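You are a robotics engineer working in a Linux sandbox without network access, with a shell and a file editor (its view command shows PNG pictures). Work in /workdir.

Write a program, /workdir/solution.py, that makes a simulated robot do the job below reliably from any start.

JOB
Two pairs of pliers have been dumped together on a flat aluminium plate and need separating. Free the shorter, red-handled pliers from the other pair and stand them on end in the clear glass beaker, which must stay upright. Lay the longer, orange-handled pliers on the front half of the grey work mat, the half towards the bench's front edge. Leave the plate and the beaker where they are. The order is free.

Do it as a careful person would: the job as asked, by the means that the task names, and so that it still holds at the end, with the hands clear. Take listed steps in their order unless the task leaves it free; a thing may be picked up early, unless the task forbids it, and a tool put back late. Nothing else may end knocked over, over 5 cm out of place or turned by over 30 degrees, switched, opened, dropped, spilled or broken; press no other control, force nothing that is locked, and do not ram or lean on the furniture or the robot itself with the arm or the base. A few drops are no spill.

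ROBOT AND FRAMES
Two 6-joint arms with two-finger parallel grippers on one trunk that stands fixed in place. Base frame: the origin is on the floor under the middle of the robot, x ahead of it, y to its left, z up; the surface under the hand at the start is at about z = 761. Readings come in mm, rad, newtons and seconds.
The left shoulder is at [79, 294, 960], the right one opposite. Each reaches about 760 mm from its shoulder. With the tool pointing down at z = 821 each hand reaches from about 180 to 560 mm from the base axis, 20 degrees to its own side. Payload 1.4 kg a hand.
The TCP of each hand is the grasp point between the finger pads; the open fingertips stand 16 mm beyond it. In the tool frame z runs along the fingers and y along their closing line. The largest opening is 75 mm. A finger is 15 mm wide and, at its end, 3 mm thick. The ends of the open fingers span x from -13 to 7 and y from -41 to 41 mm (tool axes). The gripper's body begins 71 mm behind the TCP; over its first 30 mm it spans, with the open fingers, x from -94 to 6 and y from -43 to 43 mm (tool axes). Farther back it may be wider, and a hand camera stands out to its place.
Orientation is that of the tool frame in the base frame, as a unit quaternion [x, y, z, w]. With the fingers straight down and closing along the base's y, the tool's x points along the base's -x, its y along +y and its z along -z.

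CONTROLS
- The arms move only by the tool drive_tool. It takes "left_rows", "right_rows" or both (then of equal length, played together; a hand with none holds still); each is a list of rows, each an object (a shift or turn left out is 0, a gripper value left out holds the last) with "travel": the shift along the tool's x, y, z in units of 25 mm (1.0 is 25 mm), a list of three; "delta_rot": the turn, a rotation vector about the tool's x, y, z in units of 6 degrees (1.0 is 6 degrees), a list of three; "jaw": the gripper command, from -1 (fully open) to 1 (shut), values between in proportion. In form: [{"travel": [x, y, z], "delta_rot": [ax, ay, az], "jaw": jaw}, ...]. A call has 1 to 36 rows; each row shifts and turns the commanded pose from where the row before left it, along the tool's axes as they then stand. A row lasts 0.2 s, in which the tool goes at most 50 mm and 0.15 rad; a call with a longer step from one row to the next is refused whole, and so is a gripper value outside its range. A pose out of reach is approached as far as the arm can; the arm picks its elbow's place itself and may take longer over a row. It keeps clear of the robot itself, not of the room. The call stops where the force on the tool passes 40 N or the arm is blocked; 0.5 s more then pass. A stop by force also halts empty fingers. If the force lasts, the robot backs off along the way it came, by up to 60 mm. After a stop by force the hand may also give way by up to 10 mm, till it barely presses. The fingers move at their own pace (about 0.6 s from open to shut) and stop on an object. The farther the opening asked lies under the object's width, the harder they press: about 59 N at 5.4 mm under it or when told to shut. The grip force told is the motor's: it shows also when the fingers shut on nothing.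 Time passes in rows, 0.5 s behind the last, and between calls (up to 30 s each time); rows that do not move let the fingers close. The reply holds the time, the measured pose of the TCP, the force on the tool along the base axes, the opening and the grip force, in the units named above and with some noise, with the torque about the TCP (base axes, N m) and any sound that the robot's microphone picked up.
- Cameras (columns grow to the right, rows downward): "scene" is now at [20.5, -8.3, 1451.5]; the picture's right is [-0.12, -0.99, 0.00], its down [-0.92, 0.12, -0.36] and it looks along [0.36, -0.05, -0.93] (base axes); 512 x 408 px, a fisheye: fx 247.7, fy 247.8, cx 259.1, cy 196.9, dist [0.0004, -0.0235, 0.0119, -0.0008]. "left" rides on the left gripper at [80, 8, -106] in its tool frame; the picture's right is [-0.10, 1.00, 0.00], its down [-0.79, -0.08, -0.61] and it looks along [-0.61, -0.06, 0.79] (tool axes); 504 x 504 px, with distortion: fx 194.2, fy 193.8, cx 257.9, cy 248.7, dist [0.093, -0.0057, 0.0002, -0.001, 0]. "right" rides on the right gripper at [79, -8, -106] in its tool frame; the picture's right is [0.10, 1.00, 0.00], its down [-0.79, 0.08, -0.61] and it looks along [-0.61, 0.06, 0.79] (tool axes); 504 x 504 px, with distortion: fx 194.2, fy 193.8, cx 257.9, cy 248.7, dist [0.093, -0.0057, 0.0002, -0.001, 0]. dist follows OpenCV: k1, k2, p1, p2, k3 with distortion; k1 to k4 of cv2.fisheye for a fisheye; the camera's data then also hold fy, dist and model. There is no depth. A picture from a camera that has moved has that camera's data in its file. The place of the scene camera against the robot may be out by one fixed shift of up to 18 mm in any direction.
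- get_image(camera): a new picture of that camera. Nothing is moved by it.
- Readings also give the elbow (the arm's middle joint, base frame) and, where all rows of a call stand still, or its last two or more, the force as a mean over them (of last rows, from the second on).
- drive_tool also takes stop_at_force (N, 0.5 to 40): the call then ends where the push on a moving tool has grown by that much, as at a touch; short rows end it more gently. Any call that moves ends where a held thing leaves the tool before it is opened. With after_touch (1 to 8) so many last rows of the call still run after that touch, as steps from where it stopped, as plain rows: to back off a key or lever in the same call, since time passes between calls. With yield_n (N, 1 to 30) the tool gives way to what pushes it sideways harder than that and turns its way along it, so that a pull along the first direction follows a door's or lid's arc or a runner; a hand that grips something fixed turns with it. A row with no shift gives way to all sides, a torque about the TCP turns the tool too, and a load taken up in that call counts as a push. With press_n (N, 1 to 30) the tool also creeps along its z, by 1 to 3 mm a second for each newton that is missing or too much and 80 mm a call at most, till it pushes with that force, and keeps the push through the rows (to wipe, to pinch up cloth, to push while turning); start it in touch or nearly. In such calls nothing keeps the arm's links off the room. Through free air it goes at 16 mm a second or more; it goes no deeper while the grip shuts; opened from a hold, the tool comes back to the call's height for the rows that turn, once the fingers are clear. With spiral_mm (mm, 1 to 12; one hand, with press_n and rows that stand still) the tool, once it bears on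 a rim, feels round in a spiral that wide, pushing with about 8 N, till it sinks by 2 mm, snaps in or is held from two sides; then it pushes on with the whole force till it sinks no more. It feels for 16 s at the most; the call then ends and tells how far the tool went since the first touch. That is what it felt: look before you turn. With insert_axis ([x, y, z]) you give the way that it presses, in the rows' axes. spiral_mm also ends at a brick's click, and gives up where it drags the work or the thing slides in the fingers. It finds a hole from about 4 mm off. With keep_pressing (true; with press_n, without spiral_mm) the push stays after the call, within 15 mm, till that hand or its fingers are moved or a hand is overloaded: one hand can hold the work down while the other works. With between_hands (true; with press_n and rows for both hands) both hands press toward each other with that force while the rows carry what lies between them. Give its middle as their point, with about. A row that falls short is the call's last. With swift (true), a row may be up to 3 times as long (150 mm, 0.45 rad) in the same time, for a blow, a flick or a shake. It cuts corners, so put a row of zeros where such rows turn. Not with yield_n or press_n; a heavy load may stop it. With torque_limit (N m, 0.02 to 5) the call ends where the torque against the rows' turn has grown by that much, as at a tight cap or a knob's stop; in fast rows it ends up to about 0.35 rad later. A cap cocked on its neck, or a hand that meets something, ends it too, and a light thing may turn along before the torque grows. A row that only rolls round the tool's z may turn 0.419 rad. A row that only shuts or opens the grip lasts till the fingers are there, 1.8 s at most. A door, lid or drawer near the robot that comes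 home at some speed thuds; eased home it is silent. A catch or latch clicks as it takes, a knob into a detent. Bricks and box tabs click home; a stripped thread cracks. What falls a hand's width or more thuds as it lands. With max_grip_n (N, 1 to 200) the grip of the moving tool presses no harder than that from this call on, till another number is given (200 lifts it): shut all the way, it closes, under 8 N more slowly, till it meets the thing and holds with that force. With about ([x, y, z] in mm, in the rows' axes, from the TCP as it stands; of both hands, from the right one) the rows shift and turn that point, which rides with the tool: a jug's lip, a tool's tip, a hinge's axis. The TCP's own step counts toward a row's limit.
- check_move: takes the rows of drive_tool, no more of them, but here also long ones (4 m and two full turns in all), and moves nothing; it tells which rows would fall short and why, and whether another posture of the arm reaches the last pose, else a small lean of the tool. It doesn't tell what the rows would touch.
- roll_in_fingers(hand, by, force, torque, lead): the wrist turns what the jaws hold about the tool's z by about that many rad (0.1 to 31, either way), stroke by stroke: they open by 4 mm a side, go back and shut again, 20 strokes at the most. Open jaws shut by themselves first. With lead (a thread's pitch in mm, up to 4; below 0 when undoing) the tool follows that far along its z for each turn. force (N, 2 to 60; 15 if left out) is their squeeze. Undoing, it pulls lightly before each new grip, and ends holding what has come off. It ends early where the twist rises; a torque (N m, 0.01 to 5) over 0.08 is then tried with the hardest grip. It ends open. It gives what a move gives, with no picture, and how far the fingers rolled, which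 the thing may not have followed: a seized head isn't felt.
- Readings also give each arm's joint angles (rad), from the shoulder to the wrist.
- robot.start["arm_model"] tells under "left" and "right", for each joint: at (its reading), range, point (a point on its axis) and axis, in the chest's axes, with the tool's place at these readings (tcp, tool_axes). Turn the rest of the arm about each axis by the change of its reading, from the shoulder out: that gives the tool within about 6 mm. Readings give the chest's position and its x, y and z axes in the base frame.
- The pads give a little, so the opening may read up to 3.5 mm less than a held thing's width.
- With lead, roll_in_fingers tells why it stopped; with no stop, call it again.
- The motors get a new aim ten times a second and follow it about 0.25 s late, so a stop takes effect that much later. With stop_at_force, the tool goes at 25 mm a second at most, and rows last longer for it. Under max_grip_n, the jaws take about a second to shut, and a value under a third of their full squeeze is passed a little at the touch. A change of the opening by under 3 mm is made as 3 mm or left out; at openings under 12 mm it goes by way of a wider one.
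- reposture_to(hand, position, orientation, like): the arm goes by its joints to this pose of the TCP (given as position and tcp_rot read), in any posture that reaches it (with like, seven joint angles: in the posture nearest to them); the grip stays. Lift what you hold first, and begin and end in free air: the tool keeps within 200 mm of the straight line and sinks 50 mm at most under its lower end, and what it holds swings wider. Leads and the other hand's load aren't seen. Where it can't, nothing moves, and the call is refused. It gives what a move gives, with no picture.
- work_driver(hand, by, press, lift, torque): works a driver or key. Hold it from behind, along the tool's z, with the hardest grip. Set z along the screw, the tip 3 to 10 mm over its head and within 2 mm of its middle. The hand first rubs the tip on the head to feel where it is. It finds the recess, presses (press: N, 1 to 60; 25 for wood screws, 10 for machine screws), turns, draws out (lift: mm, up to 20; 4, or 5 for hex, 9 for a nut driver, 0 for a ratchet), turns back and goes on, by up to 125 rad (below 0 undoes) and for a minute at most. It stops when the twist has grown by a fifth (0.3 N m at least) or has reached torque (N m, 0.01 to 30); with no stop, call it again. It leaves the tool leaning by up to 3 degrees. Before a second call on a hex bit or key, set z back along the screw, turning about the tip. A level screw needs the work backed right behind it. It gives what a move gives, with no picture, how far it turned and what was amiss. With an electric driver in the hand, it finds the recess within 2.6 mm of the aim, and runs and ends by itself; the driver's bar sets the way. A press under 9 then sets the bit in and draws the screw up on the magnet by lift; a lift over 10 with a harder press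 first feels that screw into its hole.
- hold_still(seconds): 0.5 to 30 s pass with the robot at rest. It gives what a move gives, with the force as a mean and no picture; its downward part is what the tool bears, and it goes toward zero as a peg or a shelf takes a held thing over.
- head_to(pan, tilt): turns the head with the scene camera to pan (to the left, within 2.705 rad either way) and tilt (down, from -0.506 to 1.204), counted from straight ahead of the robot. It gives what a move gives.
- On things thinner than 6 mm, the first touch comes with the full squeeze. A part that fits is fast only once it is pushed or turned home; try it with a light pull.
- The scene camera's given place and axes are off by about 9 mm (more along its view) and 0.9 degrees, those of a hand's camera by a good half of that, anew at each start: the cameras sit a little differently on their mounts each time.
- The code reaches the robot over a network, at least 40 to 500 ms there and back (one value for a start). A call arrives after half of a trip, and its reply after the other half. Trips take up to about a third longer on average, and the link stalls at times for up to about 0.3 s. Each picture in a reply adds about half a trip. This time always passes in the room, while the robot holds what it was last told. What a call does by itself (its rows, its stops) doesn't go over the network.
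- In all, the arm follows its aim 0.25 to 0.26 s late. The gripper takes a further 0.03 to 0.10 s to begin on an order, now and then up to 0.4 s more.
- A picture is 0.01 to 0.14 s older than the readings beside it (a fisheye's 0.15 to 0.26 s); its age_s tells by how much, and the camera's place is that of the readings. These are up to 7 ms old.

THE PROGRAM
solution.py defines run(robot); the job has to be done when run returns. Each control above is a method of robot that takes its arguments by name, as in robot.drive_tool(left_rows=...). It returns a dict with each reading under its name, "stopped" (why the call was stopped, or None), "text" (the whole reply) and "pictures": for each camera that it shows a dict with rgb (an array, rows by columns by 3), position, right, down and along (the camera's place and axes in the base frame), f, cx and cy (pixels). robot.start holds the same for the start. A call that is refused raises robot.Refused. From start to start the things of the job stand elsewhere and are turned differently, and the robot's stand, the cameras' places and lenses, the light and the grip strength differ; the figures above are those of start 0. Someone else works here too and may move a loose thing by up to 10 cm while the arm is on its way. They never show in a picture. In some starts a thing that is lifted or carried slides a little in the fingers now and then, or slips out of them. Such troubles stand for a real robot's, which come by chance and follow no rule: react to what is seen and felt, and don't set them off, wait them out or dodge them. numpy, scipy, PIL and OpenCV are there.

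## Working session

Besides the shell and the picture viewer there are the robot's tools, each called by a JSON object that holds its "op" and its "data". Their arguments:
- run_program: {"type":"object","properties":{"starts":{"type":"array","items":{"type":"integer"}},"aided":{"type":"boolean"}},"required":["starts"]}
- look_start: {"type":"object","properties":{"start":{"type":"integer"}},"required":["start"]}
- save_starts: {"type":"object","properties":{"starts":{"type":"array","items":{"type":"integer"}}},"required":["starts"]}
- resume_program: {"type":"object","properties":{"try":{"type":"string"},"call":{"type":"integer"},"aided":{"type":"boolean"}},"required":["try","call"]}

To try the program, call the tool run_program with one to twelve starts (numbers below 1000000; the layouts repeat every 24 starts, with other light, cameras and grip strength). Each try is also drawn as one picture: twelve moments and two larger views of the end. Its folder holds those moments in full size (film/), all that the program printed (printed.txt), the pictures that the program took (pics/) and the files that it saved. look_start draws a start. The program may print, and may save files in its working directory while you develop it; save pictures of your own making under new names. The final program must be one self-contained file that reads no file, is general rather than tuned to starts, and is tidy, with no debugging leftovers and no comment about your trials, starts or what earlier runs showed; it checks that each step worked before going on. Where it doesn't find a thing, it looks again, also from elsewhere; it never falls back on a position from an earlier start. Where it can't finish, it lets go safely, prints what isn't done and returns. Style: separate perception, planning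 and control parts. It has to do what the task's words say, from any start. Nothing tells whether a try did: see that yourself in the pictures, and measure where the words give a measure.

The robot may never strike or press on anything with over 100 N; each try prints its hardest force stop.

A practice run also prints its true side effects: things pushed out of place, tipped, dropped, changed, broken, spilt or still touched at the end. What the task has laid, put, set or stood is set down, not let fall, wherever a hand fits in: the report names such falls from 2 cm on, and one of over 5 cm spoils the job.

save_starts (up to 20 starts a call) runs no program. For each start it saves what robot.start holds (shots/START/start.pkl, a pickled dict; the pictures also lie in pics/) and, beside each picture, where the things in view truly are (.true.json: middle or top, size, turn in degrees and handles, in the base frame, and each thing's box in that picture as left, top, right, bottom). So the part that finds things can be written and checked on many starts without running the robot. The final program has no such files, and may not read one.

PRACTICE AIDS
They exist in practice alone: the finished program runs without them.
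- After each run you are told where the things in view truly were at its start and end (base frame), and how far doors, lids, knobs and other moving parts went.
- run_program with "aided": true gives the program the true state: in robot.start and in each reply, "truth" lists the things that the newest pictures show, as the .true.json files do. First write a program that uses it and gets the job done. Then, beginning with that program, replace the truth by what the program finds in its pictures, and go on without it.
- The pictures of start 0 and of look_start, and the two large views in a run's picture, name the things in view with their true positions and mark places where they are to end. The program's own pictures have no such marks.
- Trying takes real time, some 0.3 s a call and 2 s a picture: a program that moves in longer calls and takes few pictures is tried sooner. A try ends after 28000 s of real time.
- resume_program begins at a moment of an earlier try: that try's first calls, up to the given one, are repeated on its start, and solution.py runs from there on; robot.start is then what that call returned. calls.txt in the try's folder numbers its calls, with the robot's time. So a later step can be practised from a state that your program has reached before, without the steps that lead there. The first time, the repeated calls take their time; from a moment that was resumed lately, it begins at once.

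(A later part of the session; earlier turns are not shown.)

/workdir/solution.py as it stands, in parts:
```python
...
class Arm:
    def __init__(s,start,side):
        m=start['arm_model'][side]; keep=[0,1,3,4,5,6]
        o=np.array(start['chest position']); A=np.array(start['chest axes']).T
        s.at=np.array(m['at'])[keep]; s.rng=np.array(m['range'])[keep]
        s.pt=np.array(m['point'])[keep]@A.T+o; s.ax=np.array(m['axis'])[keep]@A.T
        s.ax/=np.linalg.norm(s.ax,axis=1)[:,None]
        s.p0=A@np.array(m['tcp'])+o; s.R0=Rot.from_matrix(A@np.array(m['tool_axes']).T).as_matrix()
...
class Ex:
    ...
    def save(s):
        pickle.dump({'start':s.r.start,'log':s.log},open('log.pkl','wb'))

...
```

View /workdir/dev/a.png

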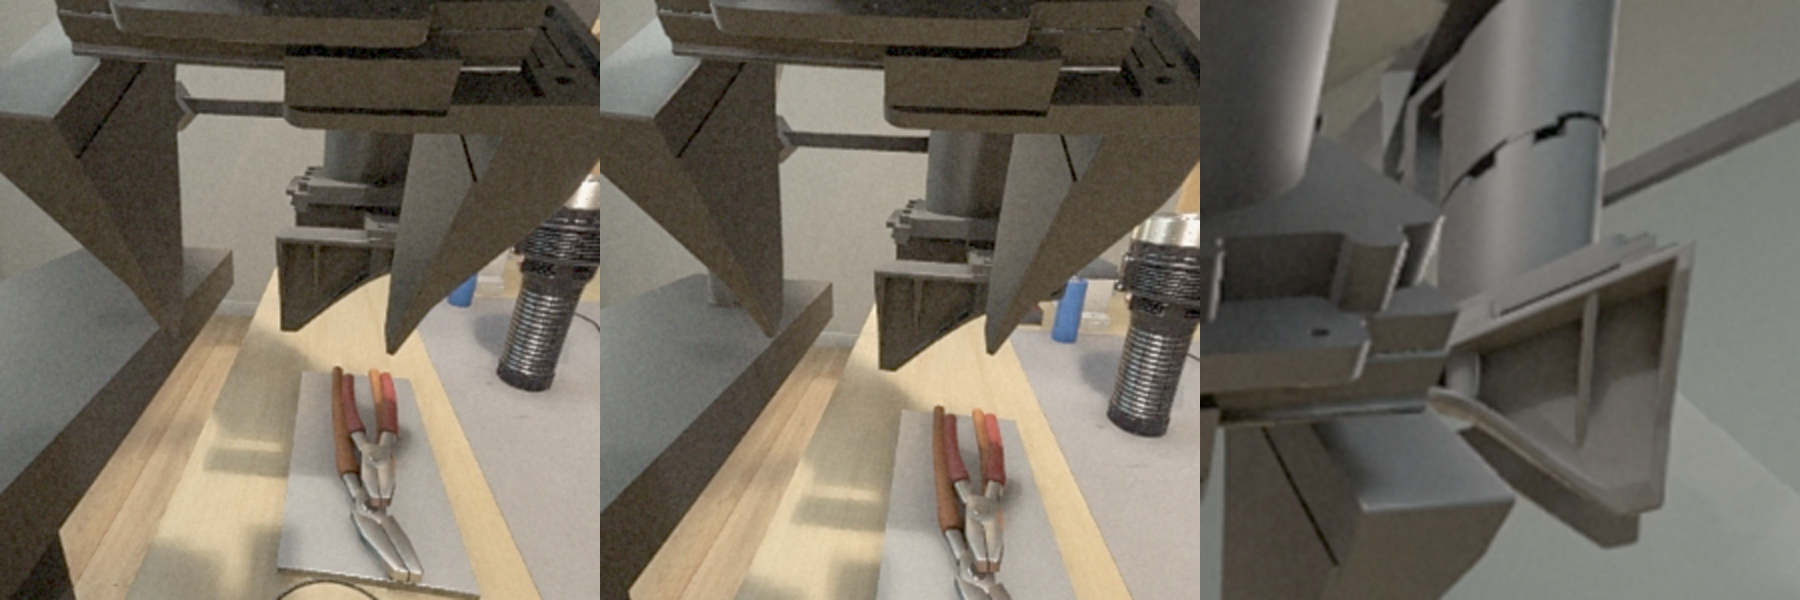

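```bash
mkdir -p /workdir/src; cd /workdir/src
cat > p0_base.py <<'E'
"""Separate two pairs of pliers: red on end into the beaker, orange onto the mat.

The file has four parts: geometry, perception, planning and control.
Lengths are in mm, angles in rad, poses are 4 x 4 matrices. The "world" is
the base frame as the scene camera sees it; each hand is tied to that world
anew with every picture that it takes.
"""
from dataclasses import dataclass
from functools import cached_property

import cv2
import numpy as np
from scipy import ndimage
from scipy.interpolate import CubicSpline
from scipy.spatial.transform import Rotation

# ============================================================================
# Geometry
# ============================================================================

DEG = np.pi / 180
UP = np.array([0.0, 0.0, 1.0])

BENCH_Z = 761.0
MAT_Z = BENCH_Z + 1.0
PLATE_Z = BENCH_Z + 8.0
MAT_SIZE = (380.0, 540.0)
PLATE_SIZE = (130.0, 240.0)
RIM_RADIUS = 34.0
RIM_Z = BENCH_Z + 93.5
BEAKER_DEPTH = 89.5

FULL_OPENING = 75.0
FINGER_END = np.array([[7.0, 0.0, 16.0], [-8.0, 0.0, 16.0]])


def frame(position=(0, 0, 0), turn=(0, 0, 0)):
    """A pose from a position and a rotation vector or matrix."""
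    turn = np.asarray(turn, float)
    pose = np.eye(4)
    pose[:3, :3] = turn if turn.ndim == 2 else Rotation.from_rotvec(turn).as_matrix()
    pose[:3, 3] = position
    return pose


def level_frame(x, y, z, yaw=0.0):
    return frame((x, y, z), (0, 0, yaw))


def shifted(pose, shift):
    """The pose moved along the world's axes."""
    return frame(shift) @ pose


def inverse(pose):
    return np.linalg.inv(pose)


def carry(pose, points):
    """Points given in a pose's own axes, in the axes that the pose is given in."""
    return np.asarray(points, float) @ pose[:3, :3].T + pose[:3, 3]


def unit(vectors):
    vectors = np.asarray(vectors, float)
    return vectors / (np.linalg.norm(vectors, axis=-1, keepdims=True) + 1e-12)


def yaw_of(pose):
    return np.arctan2(pose[1, 0], pose[0, 0])


def turn_between(start, end):
    """The rotation vector from one pose to another, in the first one's axes."""
    return Rotation.from_matrix(start[:3, :3].T @ end[:3, :3]).as_rotvec()


def gap(first, second):
    """Distance and angle between two poses."""
    return (np.linalg.norm(first[:3, 3] - second[:3, 3]),
            np.linalg.norm(turn_between(first, second)))


def line_between(start, end, step, turn_step):
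    """Evenly spaced poses after start, up to and including end."""
    distance, angle = gap(start, end)
    count = max(1, int(np.ceil(max(distance / step, angle / turn_step))))
    share = np.arange(1, count + 1)[:, None] / count
    poses = np.tile(np.eye(4), (count, 1, 1))
    turns = Rotation.from_rotvec(share * turn_between(start, end)).as_matrix()
    poses[:, :3, :3] = start[:3, :3] @ turns
    poses[:, :3, 3] = start[:3, 3] + share * (end[:3, 3] - start[:3, 3])
    return poses


E
cat > p1_perception.py <<'E'
# ============================================================================
# Perception
# ============================================================================

class View:
    """A picture with its camera's model and the colour cues drawn from it."""

    WOOD = (0.17, 0.45)  # log(red / green) and log(green / blue) of the bench

    def __init__(self, picture):
        self.rgb = np.asarray(picture["rgb"])
        axes = np.column_stack([picture["right"], picture["down"], picture["along"]])
        self.pose = frame(picture["position"], Rotation.from_matrix(axes).as_matrix())
        self.focal = np.array([picture["f"], picture.get("fy", picture["f"])])
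        self.middle = np.array([picture["cx"], picture["cy"]])
        self.dist = np.zeros(5)
        given = picture.get("dist", ())
        self.dist[:len(given)] = given
        self.fisheye = picture.get("model") == "fisheye"
        self.open = np.ones(self.rgb.shape[:2], np.float32)

    @property
    def eye(self):
        return self.pose[:3, 3]

    def project(self, points):
        """Pixels of world points; what the lens cannot see lands outside the picture."""
        x, y, z = np.moveaxis((points - self.eye) @ self.pose[:3, :3], -1, 0)
        k = self.dist
        radius = np.hypot(x, y) + 1e-9
        if self.fisheye:
            angle = np.minimum(np.arctan2(radius, z), 1.5)
            s = angle ** 2
            gain = angle * (1 + s * (k[0] + s * (k[1] + s * (k[2] + s * k[3])))) / radius
            u, v = x * gain, y * gain
        else:
            depth = np.maximum(z, radius / 2.2)
            a, b = x / depth, y / depth
            s = a * a + b * b
            gain = 1 + s * (k[0] + s * (k[1] + s * k[4]))
            u = a * gain + 2 * k[2] * a * b + k[3] * (s + 2 * a * a)
            v = b * gain + k[2] * (s + 2 * b * b) + 2 * k[3] * a * b
        return np.stack([u, v], -1) * self.focal + self.middle

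    def hide(self, points, margin):
        """Leave out the pixels covered by the hull of these world points."""
        hull = cv2.convexHull(np.round(self.project(points)).astype(np.int32))
        cv2.fillConvexPoly(self.open, hull, 0)
        cv2.polylines(self.open, [hull], True, 0, 2 * margin + 1)

    @staticmethod
    def sample(image, pixels):
        return ndimage.map_coordinates(image, [pixels[..., 1], pixels[..., 0]], order=1)

    @cached_property
    def _logs(self):
        return np.log(cv2.GaussianBlur(self.rgb.astype(np.float32), (0, 0), 0.6) + 8)

    @cached_property
    def chroma(self):
        """Log colour ratios, freed of the camera's cast by way of the wooden bench."""
        a = self._logs[..., 0] - self._logs[..., 1]
        b = self._logs[..., 1] - self._logs[..., 2]
        wood = (b > 0.22) & (b < 0.8) & (a > -0.15) & (a < 0.4) & (self.light > np.log(90))
        if wood.sum() < 2000:
            return a, b
        return a - np.median(a[wood]) + self.WOOD[0], b - np.median(b[wood]) + self.WOOD[1]

    @cached_property
    def light(self):
        return self._logs.mean(-1)

    # Each cue is near 1 on its thing and near 0 or below elsewhere.

    @cached_property
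    def red(self):
        a, b = self.chroma
        return (a - b - 0.05) / 0.7

    @cached_property
    def orange(self):
        a, b = self.chroma
        return (np.minimum(a, b + 0.1) - 0.2) / 0.35

    @cached_property
    def grey(self):
        a, b = self.chroma
        return np.minimum((0.5 - b - 0.5 * a) / 0.4, 1.3) - 2 * np.maximum(a - 0.35, 0)

    @cached_property
    def dark(self):
        return 1 - np.exp(self.light) / 130

    @cached_property
    def line(self):
        """Thin lines that are darker than what lies on both sides of them."""
        size = 5 if self.fisheye else 9
        kernel = cv2.getStructuringElement(cv2.MORPH_ELLIPSE, (size, size))
        depth = cv2.morphologyEx(self.light, cv2.MORPH_BLACKHAT, kernel)
        return np.tanh(depth / (0.15 if self.fisheye else 0.4))

    def edges(self, shape, pixels, across, radius):
        """How far along `across` the shape's edge lies from each pixel, and if there is one."""
        steps = np.arange(-radius - 2, radius + 2.01, 0.25)
        probes = pixels[:, None] + steps[:, None] * across[:, None]
        profile = self.sample(getattr(self, shape.cue), probes)
        if shape.cue == "line":
            strength = ndimage.gaussian_filter1d(profile, 4, axis=1)
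        else:
            strength = -12 * ndimage.gaussian_filter1d(profile, 3, axis=1, order=1)
            strength *= np.roll(profile, 8, axis=1) > shape.inside
        blocked = ndimage.minimum_filter1d(self.sample(self.open, probes), 13, axis=1) < 0.99
        strength[blocked] = 0
        favour = (np.abs(steps) <= radius) * (1 - 0.4 * (steps / radius) ** 2)
        best = np.clip((np.minimum(strength, 2) * favour).argmax(1), 1, len(steps) - 2)
        before, peak, after = (strength[np.arange(len(best)), best + i] for i in (-1, 0, 1))
        fine = (after - before) / np.maximum(4 * peak - 2 * before - 2 * after, 1e-6)
        return steps[best] + 0.25 * np.clip(fine, -1, 1), peak > 0.2, ~blocked[:, len(steps) // 2]


class Outline:
    """A shape whose outline looks the same from all sides."""

    inside = 0.4

    def __init__(self, cue, points, normals):
        self.cue, self.points, self.normals = cue, np.asarray(points), np.asarray(normals)

    def outline(self, eye):
        return self.points, self.normals

    @classmethod
    def rectangle(cls, size, spacing):
        corners = np.array([[-1, -1, 0], [1, -1, 0], [1, 1, 0], [-1, 1, 0]]) * [*size, 0] / 2
        points, normals = [], []
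        for start, end in zip(corners, np.roll(corners, -1, axis=0)):
            for share in np.linspace(0.04, 0.96, int(np.linalg.norm(end - start) / spacing)):
                points.append(start + share * (end - start))
                normals.append(np.cross(unit(end - start), UP))
        return cls("grey", points, normals)

    @classmethod
    def ring(cls, radius):
        angles = np.linspace(0, 2 * np.pi, 72, endpoint=False)
        normals = np.column_stack([np.cos(angles), np.sin(angles), 0 * angles])
        return cls("line", radius * normals, normals)

    @classmethod
    def fingertips(cls, opening):
        """The fingers' ends as the hand's camera sees them, in the tool's axes."""
        strokes = [((4, 0, 16), (-6, 0, 16), (0, -1, 0), 4),
                   ((-11, 0, 13), (-27, 0, -2), (0, -1, 0), 6),
                   ((7, 3.6, 12), (6, 7.5, -12), (0, 1, 0), 10),
                   ((7, 1.3, 16), (7, 1.9, 16), (1, 0, 1), 3)]
        points, normals = [], []
        for side in (np.array([1, 1, 1]), np.array([1, -1, 1])):
            for start, end, normal, count in strokes:
                points += list((np.linspace(start, end, count) + (0, opening / 2, 0)) * side)
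                normals += [unit(normal) * side] * count
        shape = cls("dark", points, normals)
        shape.inside = -0.3
        return shape


class Pliers:
    """A pair of pliers, known by its two coloured handles.

    Its x runs toward the head, its z stands square on its flat side, and its
    origin lies midway between the handles.
    """

    inside = 0.4
    HALF_THICKNESS = 7.0

    def __init__(self, cue, collar, end, spread, radius, tip, head_half_width):
        self.cue, self.collar, self.end, self.tip = cue, collar, end, tip
        self.head_half_width = head_half_width
        stations = np.linspace(end, collar, len(spread))
        self.spread = CubicSpline(stations, spread)
        self.radius = CubicSpline(stations, radius)

    def width(self, x):
        return 2 * float(self.spread(x) + self.radius(x))

    def outline(self, eye):
        x = np.linspace(self.end + 7, self.collar - 4, 20)
        points, normals = [], []
        for side in (1, -1):
            middles = np.column_stack([x, side * self.spread(x), 0 * x])
            along = np.column_stack([1 + 0 * x, side * self.spread(x, 1), 0 * x])
            across = unit(np.cross(along, middles - eye))
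            axes = np.column_stack([self.radius(x), self.radius(x), self.HALF_THICKNESS + 0 * x])
            bulge = axes * unit(axes * across)
            points += [middles + bulge, middles - bulge]
            normals += [across, -across]

            cap = np.array([self.end + 5, side * self.spread(self.end), 0])
            sideways = unit(np.cross(cap - eye, (1, 0, 0)))
            back = unit(np.cross(cap - eye, sideways))
            fan = unit([back + k * sideways for k in (-0.6, -0.2, 0.2, 0.6)])
            axes = np.array([5, self.radius(self.end), self.HALF_THICKNESS])
            points.append(cap + axes * unit(axes * fan))
            normals.append(fan)

            points.append([(self.collar, side * self.spread(self.collar) + y, 5) for y in (-2, 0, 2)])
            normals.append([(1, 0, 0)] * 3)
        return np.vstack(points), np.vstack(normals)

    @cached_property
    def footprint(self):
        """Points along the whole pair's outer edge and middle."""
        grips = np.linspace(self.end, self.collar, 9)
        head = np.linspace(self.collar, self.tip, 6)[1:]
        halves = [self.width(x) / 2 for x in grips] + [self.head_half_width] * len(head)
        return np.array([(x, side * half, 0) for x, half in zip([*grips, *head], halves)
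                         for side in (-1, 0, 1)])


RED = Pliers("red", 51.2, -50.6, (20.3, 20.8, 20.3, 17.7, 13.2),
             (6.1, 6.4, 6.4, 6.8, 8.5), 122.0, 13.0)
ORANGE = Pliers("orange", 87.6, -80.3, (21.7, 22.5, 22.1, 19.0, 13.7),
                (6.2, 6.4, 6.2, 7.0, 9.0), 163.0, 28.0)
PLATE = Outline.rectangle(PLATE_SIZE, 6)
MAT = Outline.rectangle(MAT_SIZE, 12)
RIM = Outline.ring(RIM_RADIUS)


@dataclass
class Match:
    pose: np.ndarray
    hits: int       # outline points that lie on an edge
    visible: int    # outline points that the picture could show

    @property
    def support(self):
        return self.hits / max(self.visible, 1)

    def sound(self, support, hits):
        return self.support >= support and self.hits >= hits


def search(view, shape, guess, reach, turns, cell=2.0):
    """Slide and turn a shape in its own plane; per turn, the best score and pose."""
    points, normals = shape.outline(1e4 * UP)
    if shape.cue == "line":
        taps, weights = [points, points - 7 * normals, points + 7 * normals], [1, -0.5, -0.5]
    else:
        taps, weights = [points - 4 * normals, points + 4 * normals], [1, -1]
    weights = np.repeat(weights, len(points)) / len(points)
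    taps = np.vstack(taps)

    border = int(np.linalg.norm(taps[:, :2], axis=1).max() / cell) + 2
    half = (np.broadcast_to(reach, 2) / cell).astype(int)
    x, y = np.meshgrid(*(np.arange(-h - border, h + border + 1) * cell for h in half), indexing="ij")
    pixels = view.project(carry(guess, np.stack([x, y, 0 * x], -1)))
    neutral = 0.0 if shape.cue == "line" else 0.5
    plane = view.sample((np.clip(getattr(view, shape.cue), 0, 1) - neutral) * view.open, pixels)

    found = []
    for turn in turns:
        score = np.zeros(2 * half + 1, np.float32)
        cells = np.round(carry(level_frame(0, 0, 0, turn), taps)[:, :2] / cell).astype(int) + border
        for (i, j), weight in zip(cells, weights.astype(np.float32)):
            score += weight * plane[i:i + score.shape[0], j:j + score.shape[1]]
        best = (np.unravel_index(score.argmax(), score.shape) - half) * cell
        found.append((float(score.max()), guess @ level_frame(*best, 0, turn)))
    return sorted(found, key=lambda entry: -entry[0])


def fit(view, shape, guess, spread, radii, start=None):
    """Adjust a shape's pose till its outline lies on the picture's edges.

    `spread` tells how far the pose may stray from the guess: three shifts and
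    three turns along the shape's own axes.
    """
    state = np.zeros(6)
    if start is not None:
        state = np.r_[carry(inverse(guess), start[:3, 3]), turn_between(guess, start)]
    stiffness = np.diag(1 / np.asarray(spread, float) ** 2)
    nudges = np.diag([0.05] * 3 + [0.0005] * 3)

    def pose_at(values):
        return guess @ frame(values[:3], values[3:])

    for radius in radii:
        pose = pose_at(state)
        points, normals = shape.outline(carry(inverse(pose), view.eye))
        pixels = view.project(carry(pose, points))
        tangents = np.cross(normals, UP if isinstance(shape, Outline) and shape.cue != "dark"
                            else points - carry(inverse(pose), view.eye))
        along = unit(view.project(carry(pose, points + unit(tangents))) - pixels)
        across = along[:, ::-1] * (1, -1)
        outward = view.project(carry(pose, points + normals)) - pixels
        across *= np.sign((across * outward).sum(1))[:, None]
        shift, found, visible = view.edges(shape, pixels, across, radius)
        goals, across, points = (pixels + shift[:, None] * across)[found], across[found], points[found]

        def misses(values):
            return ((view.project(carry(pose_at(values), points)) - goals) * across).sum(1)

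        for _ in range(4):
            miss = misses(state)
            slope = np.column_stack([(misses(state + n) - miss) / n.sum() for n in nudges])
            weighted = slope.T / (1 + (miss / max(0.5, radius / 4)) ** 2)
            state = state - np.linalg.solve(weighted @ slope + stiffness,
                                            weighted @ miss + stiffness @ state)
    return Match(pose_at(state), int((np.abs(misses(state)) < 1.2).sum()), int(visible.sum()))


def spread(xy, z, tilt, yaw):
    """A pose's leeway from mm in and out of its plane and degrees of tilt and yaw."""
    return (xy, xy, z, tilt * DEG, tilt * DEG, yaw * DEG)


E
cat > ../dev/load.py <<'E'
import pickle,glob,numpy as np
np.set_printoptions(precision=1,suppress=True,linewidth=200)
exec(''.join(open(f).read() for f in sorted(glob.glob('/workdir/src/p*.py'))))
def truth(r):
    t=r['truth']; return {x['name']:x for x in (t['things'] if isinstance(t,dict) else t)}
def toolpose(r,h): return frame(r[h+'_position'],Rotation.from_quat(r[h+'_tcp_rot']).as_matrix())
def logs(pat): 
    for f in sorted(glob.glob(f'/workdir/runs/{pat}/log.pkl')): yield f.split('/')[-2],pickle.load(open(f,'rb'))
def draw(v,items,zoom=1,box=None):
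    im=v.rgb if box is None else v.rgb[box[1]:box[3],box[0]:box[2]]; o=np.array(box[:2] if box else (0,0))
    im=cv2.resize(im,None,fx=zoom,fy=zoom,interpolation=cv2.INTER_CUBIC)
    for sh,pose in items:
        for p in (v.project(carry(pose,sh.outline(carry(inverse(pose),v.eye))[0]))-o+.5)*zoom-.5: cv2.circle(im,tuple(int(a) for a in np.round(p)),0 if zoom<2 else 1,(0,255,0),-1)
    return im
def sheet(ims,cols,out='/workdir/dev/a.png'):
    from PIL import Image
    h=max(i.shape[0] for i in ims); w=max(i.shape[1] for i in ims)
    ims=[np.pad(i,((0,h-i.shape[0]),(0,w-i.shape[1]),(0,0))) for i in ims]; ims+=[ims[0]*0]*(-len(ims)%cols)
    Image.fromarray(np.vstack([np.hstack(ims[i:i+cols]) for i in range(0,len(ims),cols)])).save(out)
def ypr(T): return Rotation.from_matrix(T[:3,:3]).as_euler('ZYX',degrees=True)
E
cd ../dev; cat > t1.py <<'E'
from load import *
ims=[];S=[]
for n,G in logs('00[567]_*'):
    out=[]
    for c,r in [x for x in G['log'] if x[0]=='left' and x[1]['left_gripper_width']>74][:12]:
        v=View(r['pictures'][c]); T=toolpose(r,c); F=Outline.fingertips(r['left_gripper_width'])
        m=fit(v,F,T,(6,6,6,1e-4,1e-4,1e-4),(10,6,4,2,2)); out.append(np.r_[carry(inverse(T),m.pose[:3,3]),m.hits])
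    out=np.array(out); print(n,len(out),np.median(out,0),out.std(0)); S.append(np.median(out,0))
    ims.append(draw(v,[(F,m.pose)],3,(170,205,340,285)))
print(np.mean(S,0),np.std(S,0)); sheet(ims[:9],3)
E
python3 t1.py
```

```text
005_start0 12 [ 5.2 -1.7 -4.  31. ] [2.2 0.3 2.4 6.1]
005_start1 12 [-5.2 -0.8  0.9 39. ] [1.6 0.2 0.7 5.9]
005_start9 12 [-5.4  0.8  4.3 39.5] [0.5 0.3 1.3 4.8]
006_start0 2 [ 4.3 -0.5 -4.  37.5] [0.  0.2 0.1 0.5]
006_start1 2 [-5.1 -2.2  0.8 40. ] [0.1 0.1 0.2 0. ]
006_start11 2 [-3.2 -1.9  3.3 16. ] [0.1 0.  0.1 0. ]
006_start15 2 [-5.8 -1.1  1.8 40.5] [0.  0.2 0.1 0.5]
006_start16 2 [-3.9 -0.1 -3.3 38.5] [0.2 0.2 0.  0.5]
006_start17 2 [ 6.4 -1.3 -1.8 37. ] [0.  0.2 0.1 0. ]
006_start19 2 [-1.5 -1.6 -2.4 37. ] [0.1 0.  0.2 2. ]
006_start2 2 [-9.9  3.9  9.  41. ] [0.1 0.2 0.  0. ]
006_start20 2 [-1.7 -5.2 -0.9 37. ] [0.1 0.  0.2 1. ]
006_start4 2 [ 4.5 -1.2 -6.5 38.5] [0.1 0.  0.  0.5]
006_start7 2 [  2.8   1.1 -12.8  34.5] [0.  0.  0.1 0.5]
006_start9 2 [-4.5  1.6  4.4 38.5] [0.1 0.  0.2 1.5]
007_start5 12 [-6.2 -1.8  7.1 31.5] [ 2.8  2.2  3.3 14.8]
[-1.8 -0.7 -0.3 36.1] [4.8 1.9 5.3 5.9]
```

View /workdir/dev/a.png

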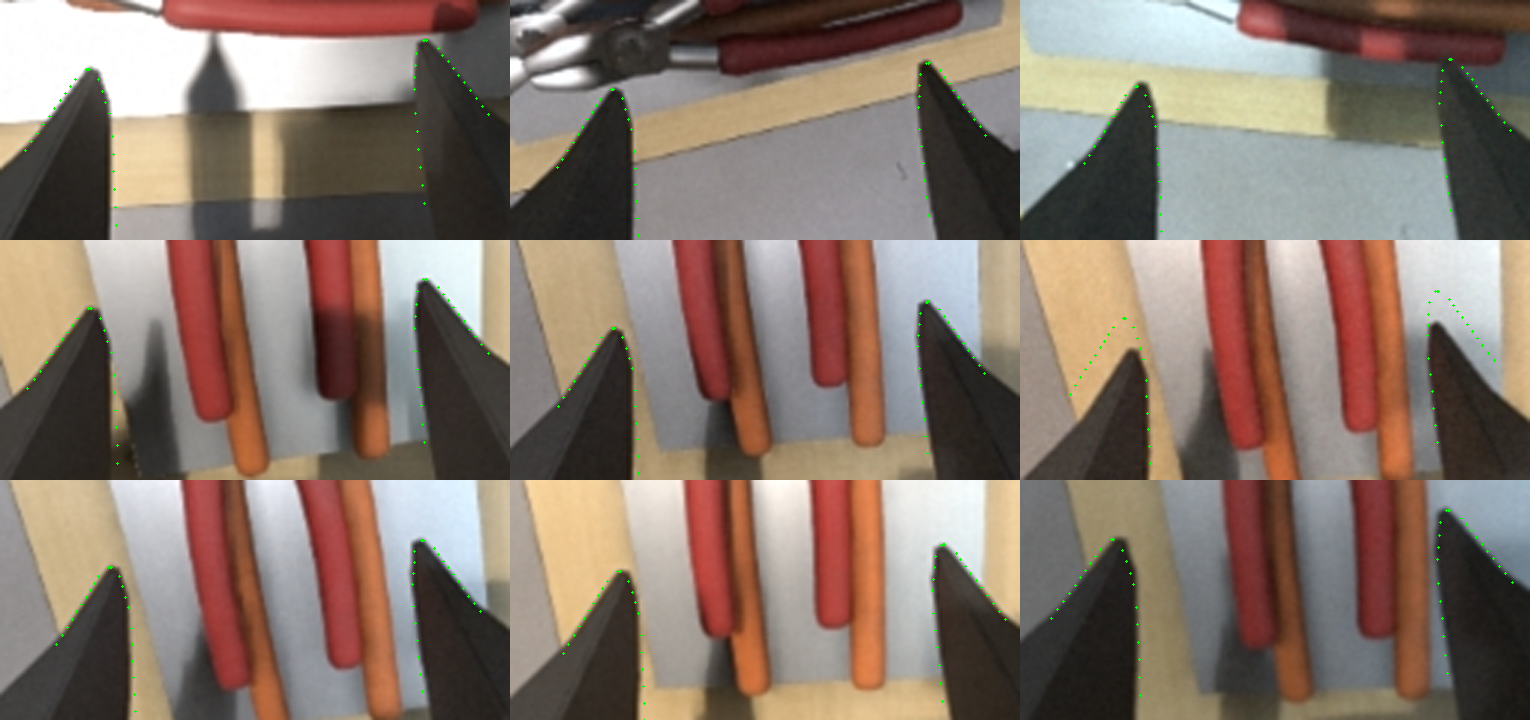

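```bash
cd /workdir; ls -la . src dev runs
```

```text
.:
total 48
drwxr-xr-x  8 agent agent 4096 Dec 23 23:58 .
drwxr-xr-x 22 root  root  4096 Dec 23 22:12 ..
drwxr-xr-x  2 agent agent 4096 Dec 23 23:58 dev
drwxr-xr-x  2 agent agent 4096 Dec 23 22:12 pics
drwxr-xr-x 20 agent agent 4096 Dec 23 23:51 runs
drwxr-xr-x 26 agent agent 4096 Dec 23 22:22 shots
-rw-r--r--  1 agent agent 5546 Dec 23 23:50 solution.py
drwxr-xr-x  2 agent agent 4096 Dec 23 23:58 src
drwxr-xr-x  3 agent agent 4096 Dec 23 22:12 start0

dev:
total 104916
drwxr-xr-x 2 agent agent     4096 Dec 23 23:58 .
drwxr-xr-x 8 agent agent     4096 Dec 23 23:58 ..
-rw-r--r-- 1 agent agent   893195 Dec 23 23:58 a.png
-rw-r--r-- 1 agent agent   776173 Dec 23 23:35 b.png
-rw-r--r-- 1 agent agent      625 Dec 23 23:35 c1.py
-rw-r--r-- 1 agent agent     1031 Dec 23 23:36 c2.py
-rw-r--r-- 1 agent agent      417 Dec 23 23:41 c3.py
-rw-r--r-- 1 agent agent     1905 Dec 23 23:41 c4.py
-rw-r--r-- 1 agent agent     1316 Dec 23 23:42 c5.py
-rw-r--r-- 1 agent agent     3466 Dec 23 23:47 c6.py
-rw-r--r-- 1 agent agent     1375 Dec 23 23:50 c7.py
-rw-r--r-- 1 agent agent     1521 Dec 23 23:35 cam.py
-rw-r--r-- 1 agent agent  6099829 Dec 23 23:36 cams5.pkl
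-rw-r--r-- 1 agent agent      403 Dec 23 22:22 common.py
-rw-r--r-- 1 agent agent     1478 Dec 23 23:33 e1.py
-rw-r--r-- 1 agent agent     1156 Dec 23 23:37 e2.py
-rw-r--r-- 1 agent agent     1266 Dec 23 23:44 e3.py
-rw-r--r-- 1 agent agent     1751 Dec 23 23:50 e4.py
-rw-r--r-- 1 agent agent     2144 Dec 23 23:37 explib.py
-rw-r--r-- 1 agent agent 92465727 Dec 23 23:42 fits.pkl
-rw-r--r-- 1 agent agent     2015 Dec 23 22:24 k1.py
-rw-r--r-- 1 agent agent     1651 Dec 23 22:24 kin.py
-rw-r--r-- 1 agent agent     1366 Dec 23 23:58 load.py
-rw-r--r-- 1 agent agent      689 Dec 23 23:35 mont.py
-rw-r--r-- 1 agent agent     2039 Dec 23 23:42 pl.py
-rw-r--r-- 1 agent agent  3485354 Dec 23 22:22 scenes0.png
-rw-r--r-- 1 agent agent  3612462 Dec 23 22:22 scenes1.png
-rw-r--r-- 1 agent agent      581 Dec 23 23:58 t1.py

runs:
total 80
drwxr-xr-x 20 agent agent 4096 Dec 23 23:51 .
drwxr-xr-x  8 agent agent 4096 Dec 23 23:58 ..
drwxr-xr-x  3 agent agent 4096 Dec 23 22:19 002_start1
drwxr-xr-x  4 agent agent 4096 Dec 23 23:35 004_start5
drwxr-xr-x  4 agent agent 4096 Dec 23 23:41 005_start0
drwxr-xr-x  4 agent agent 4096 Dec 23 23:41 005_start1
drwxr-xr-x  4 agent agent 4096 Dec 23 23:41 005_start9
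drwxr-xr-x  4 agent agent 4096 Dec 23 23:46 006_start0
drwxr-xr-x  4 agent agent 4096 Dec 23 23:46 006_start1
drwxr-xr-x  4 agent agent 4096 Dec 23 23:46 006_start11
drwxr-xr-x  4 agent agent 4096 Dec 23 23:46 006_start15
drwxr-xr-x  4 agent agent 4096 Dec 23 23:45 006_start16
drwxr-xr-x  4 agent agent 4096 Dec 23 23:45 006_start17
drwxr-xr-x  4 agent agent 4096 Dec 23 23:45 006_start19
drwxr-xr-x  4 agent agent 4096 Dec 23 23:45 006_start2
drwxr-xr-x  4 agent agent 4096 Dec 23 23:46 006_start20
drwxr-xr-x  4 agent agent 4096 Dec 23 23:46 006_start4
drwxr-xr-x  4 agent agent 4096 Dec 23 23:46 006_start7
drwxr-xr-x  4 agent agent 4096 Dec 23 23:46 006_start9
drwxr-xr-x  4 agent agent 4096 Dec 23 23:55 007_start5

src:
total 28
drwxr-xr-x 2 agent agent  4096 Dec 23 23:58 .
drwxr-xr-x 8 agent agent  4096 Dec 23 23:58 ..
-rw-r--r-- 1 agent agent  2887 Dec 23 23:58 p0_base.py
-rw-r--r-- 1 agent agent 13730 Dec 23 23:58 p1_perception.py
```

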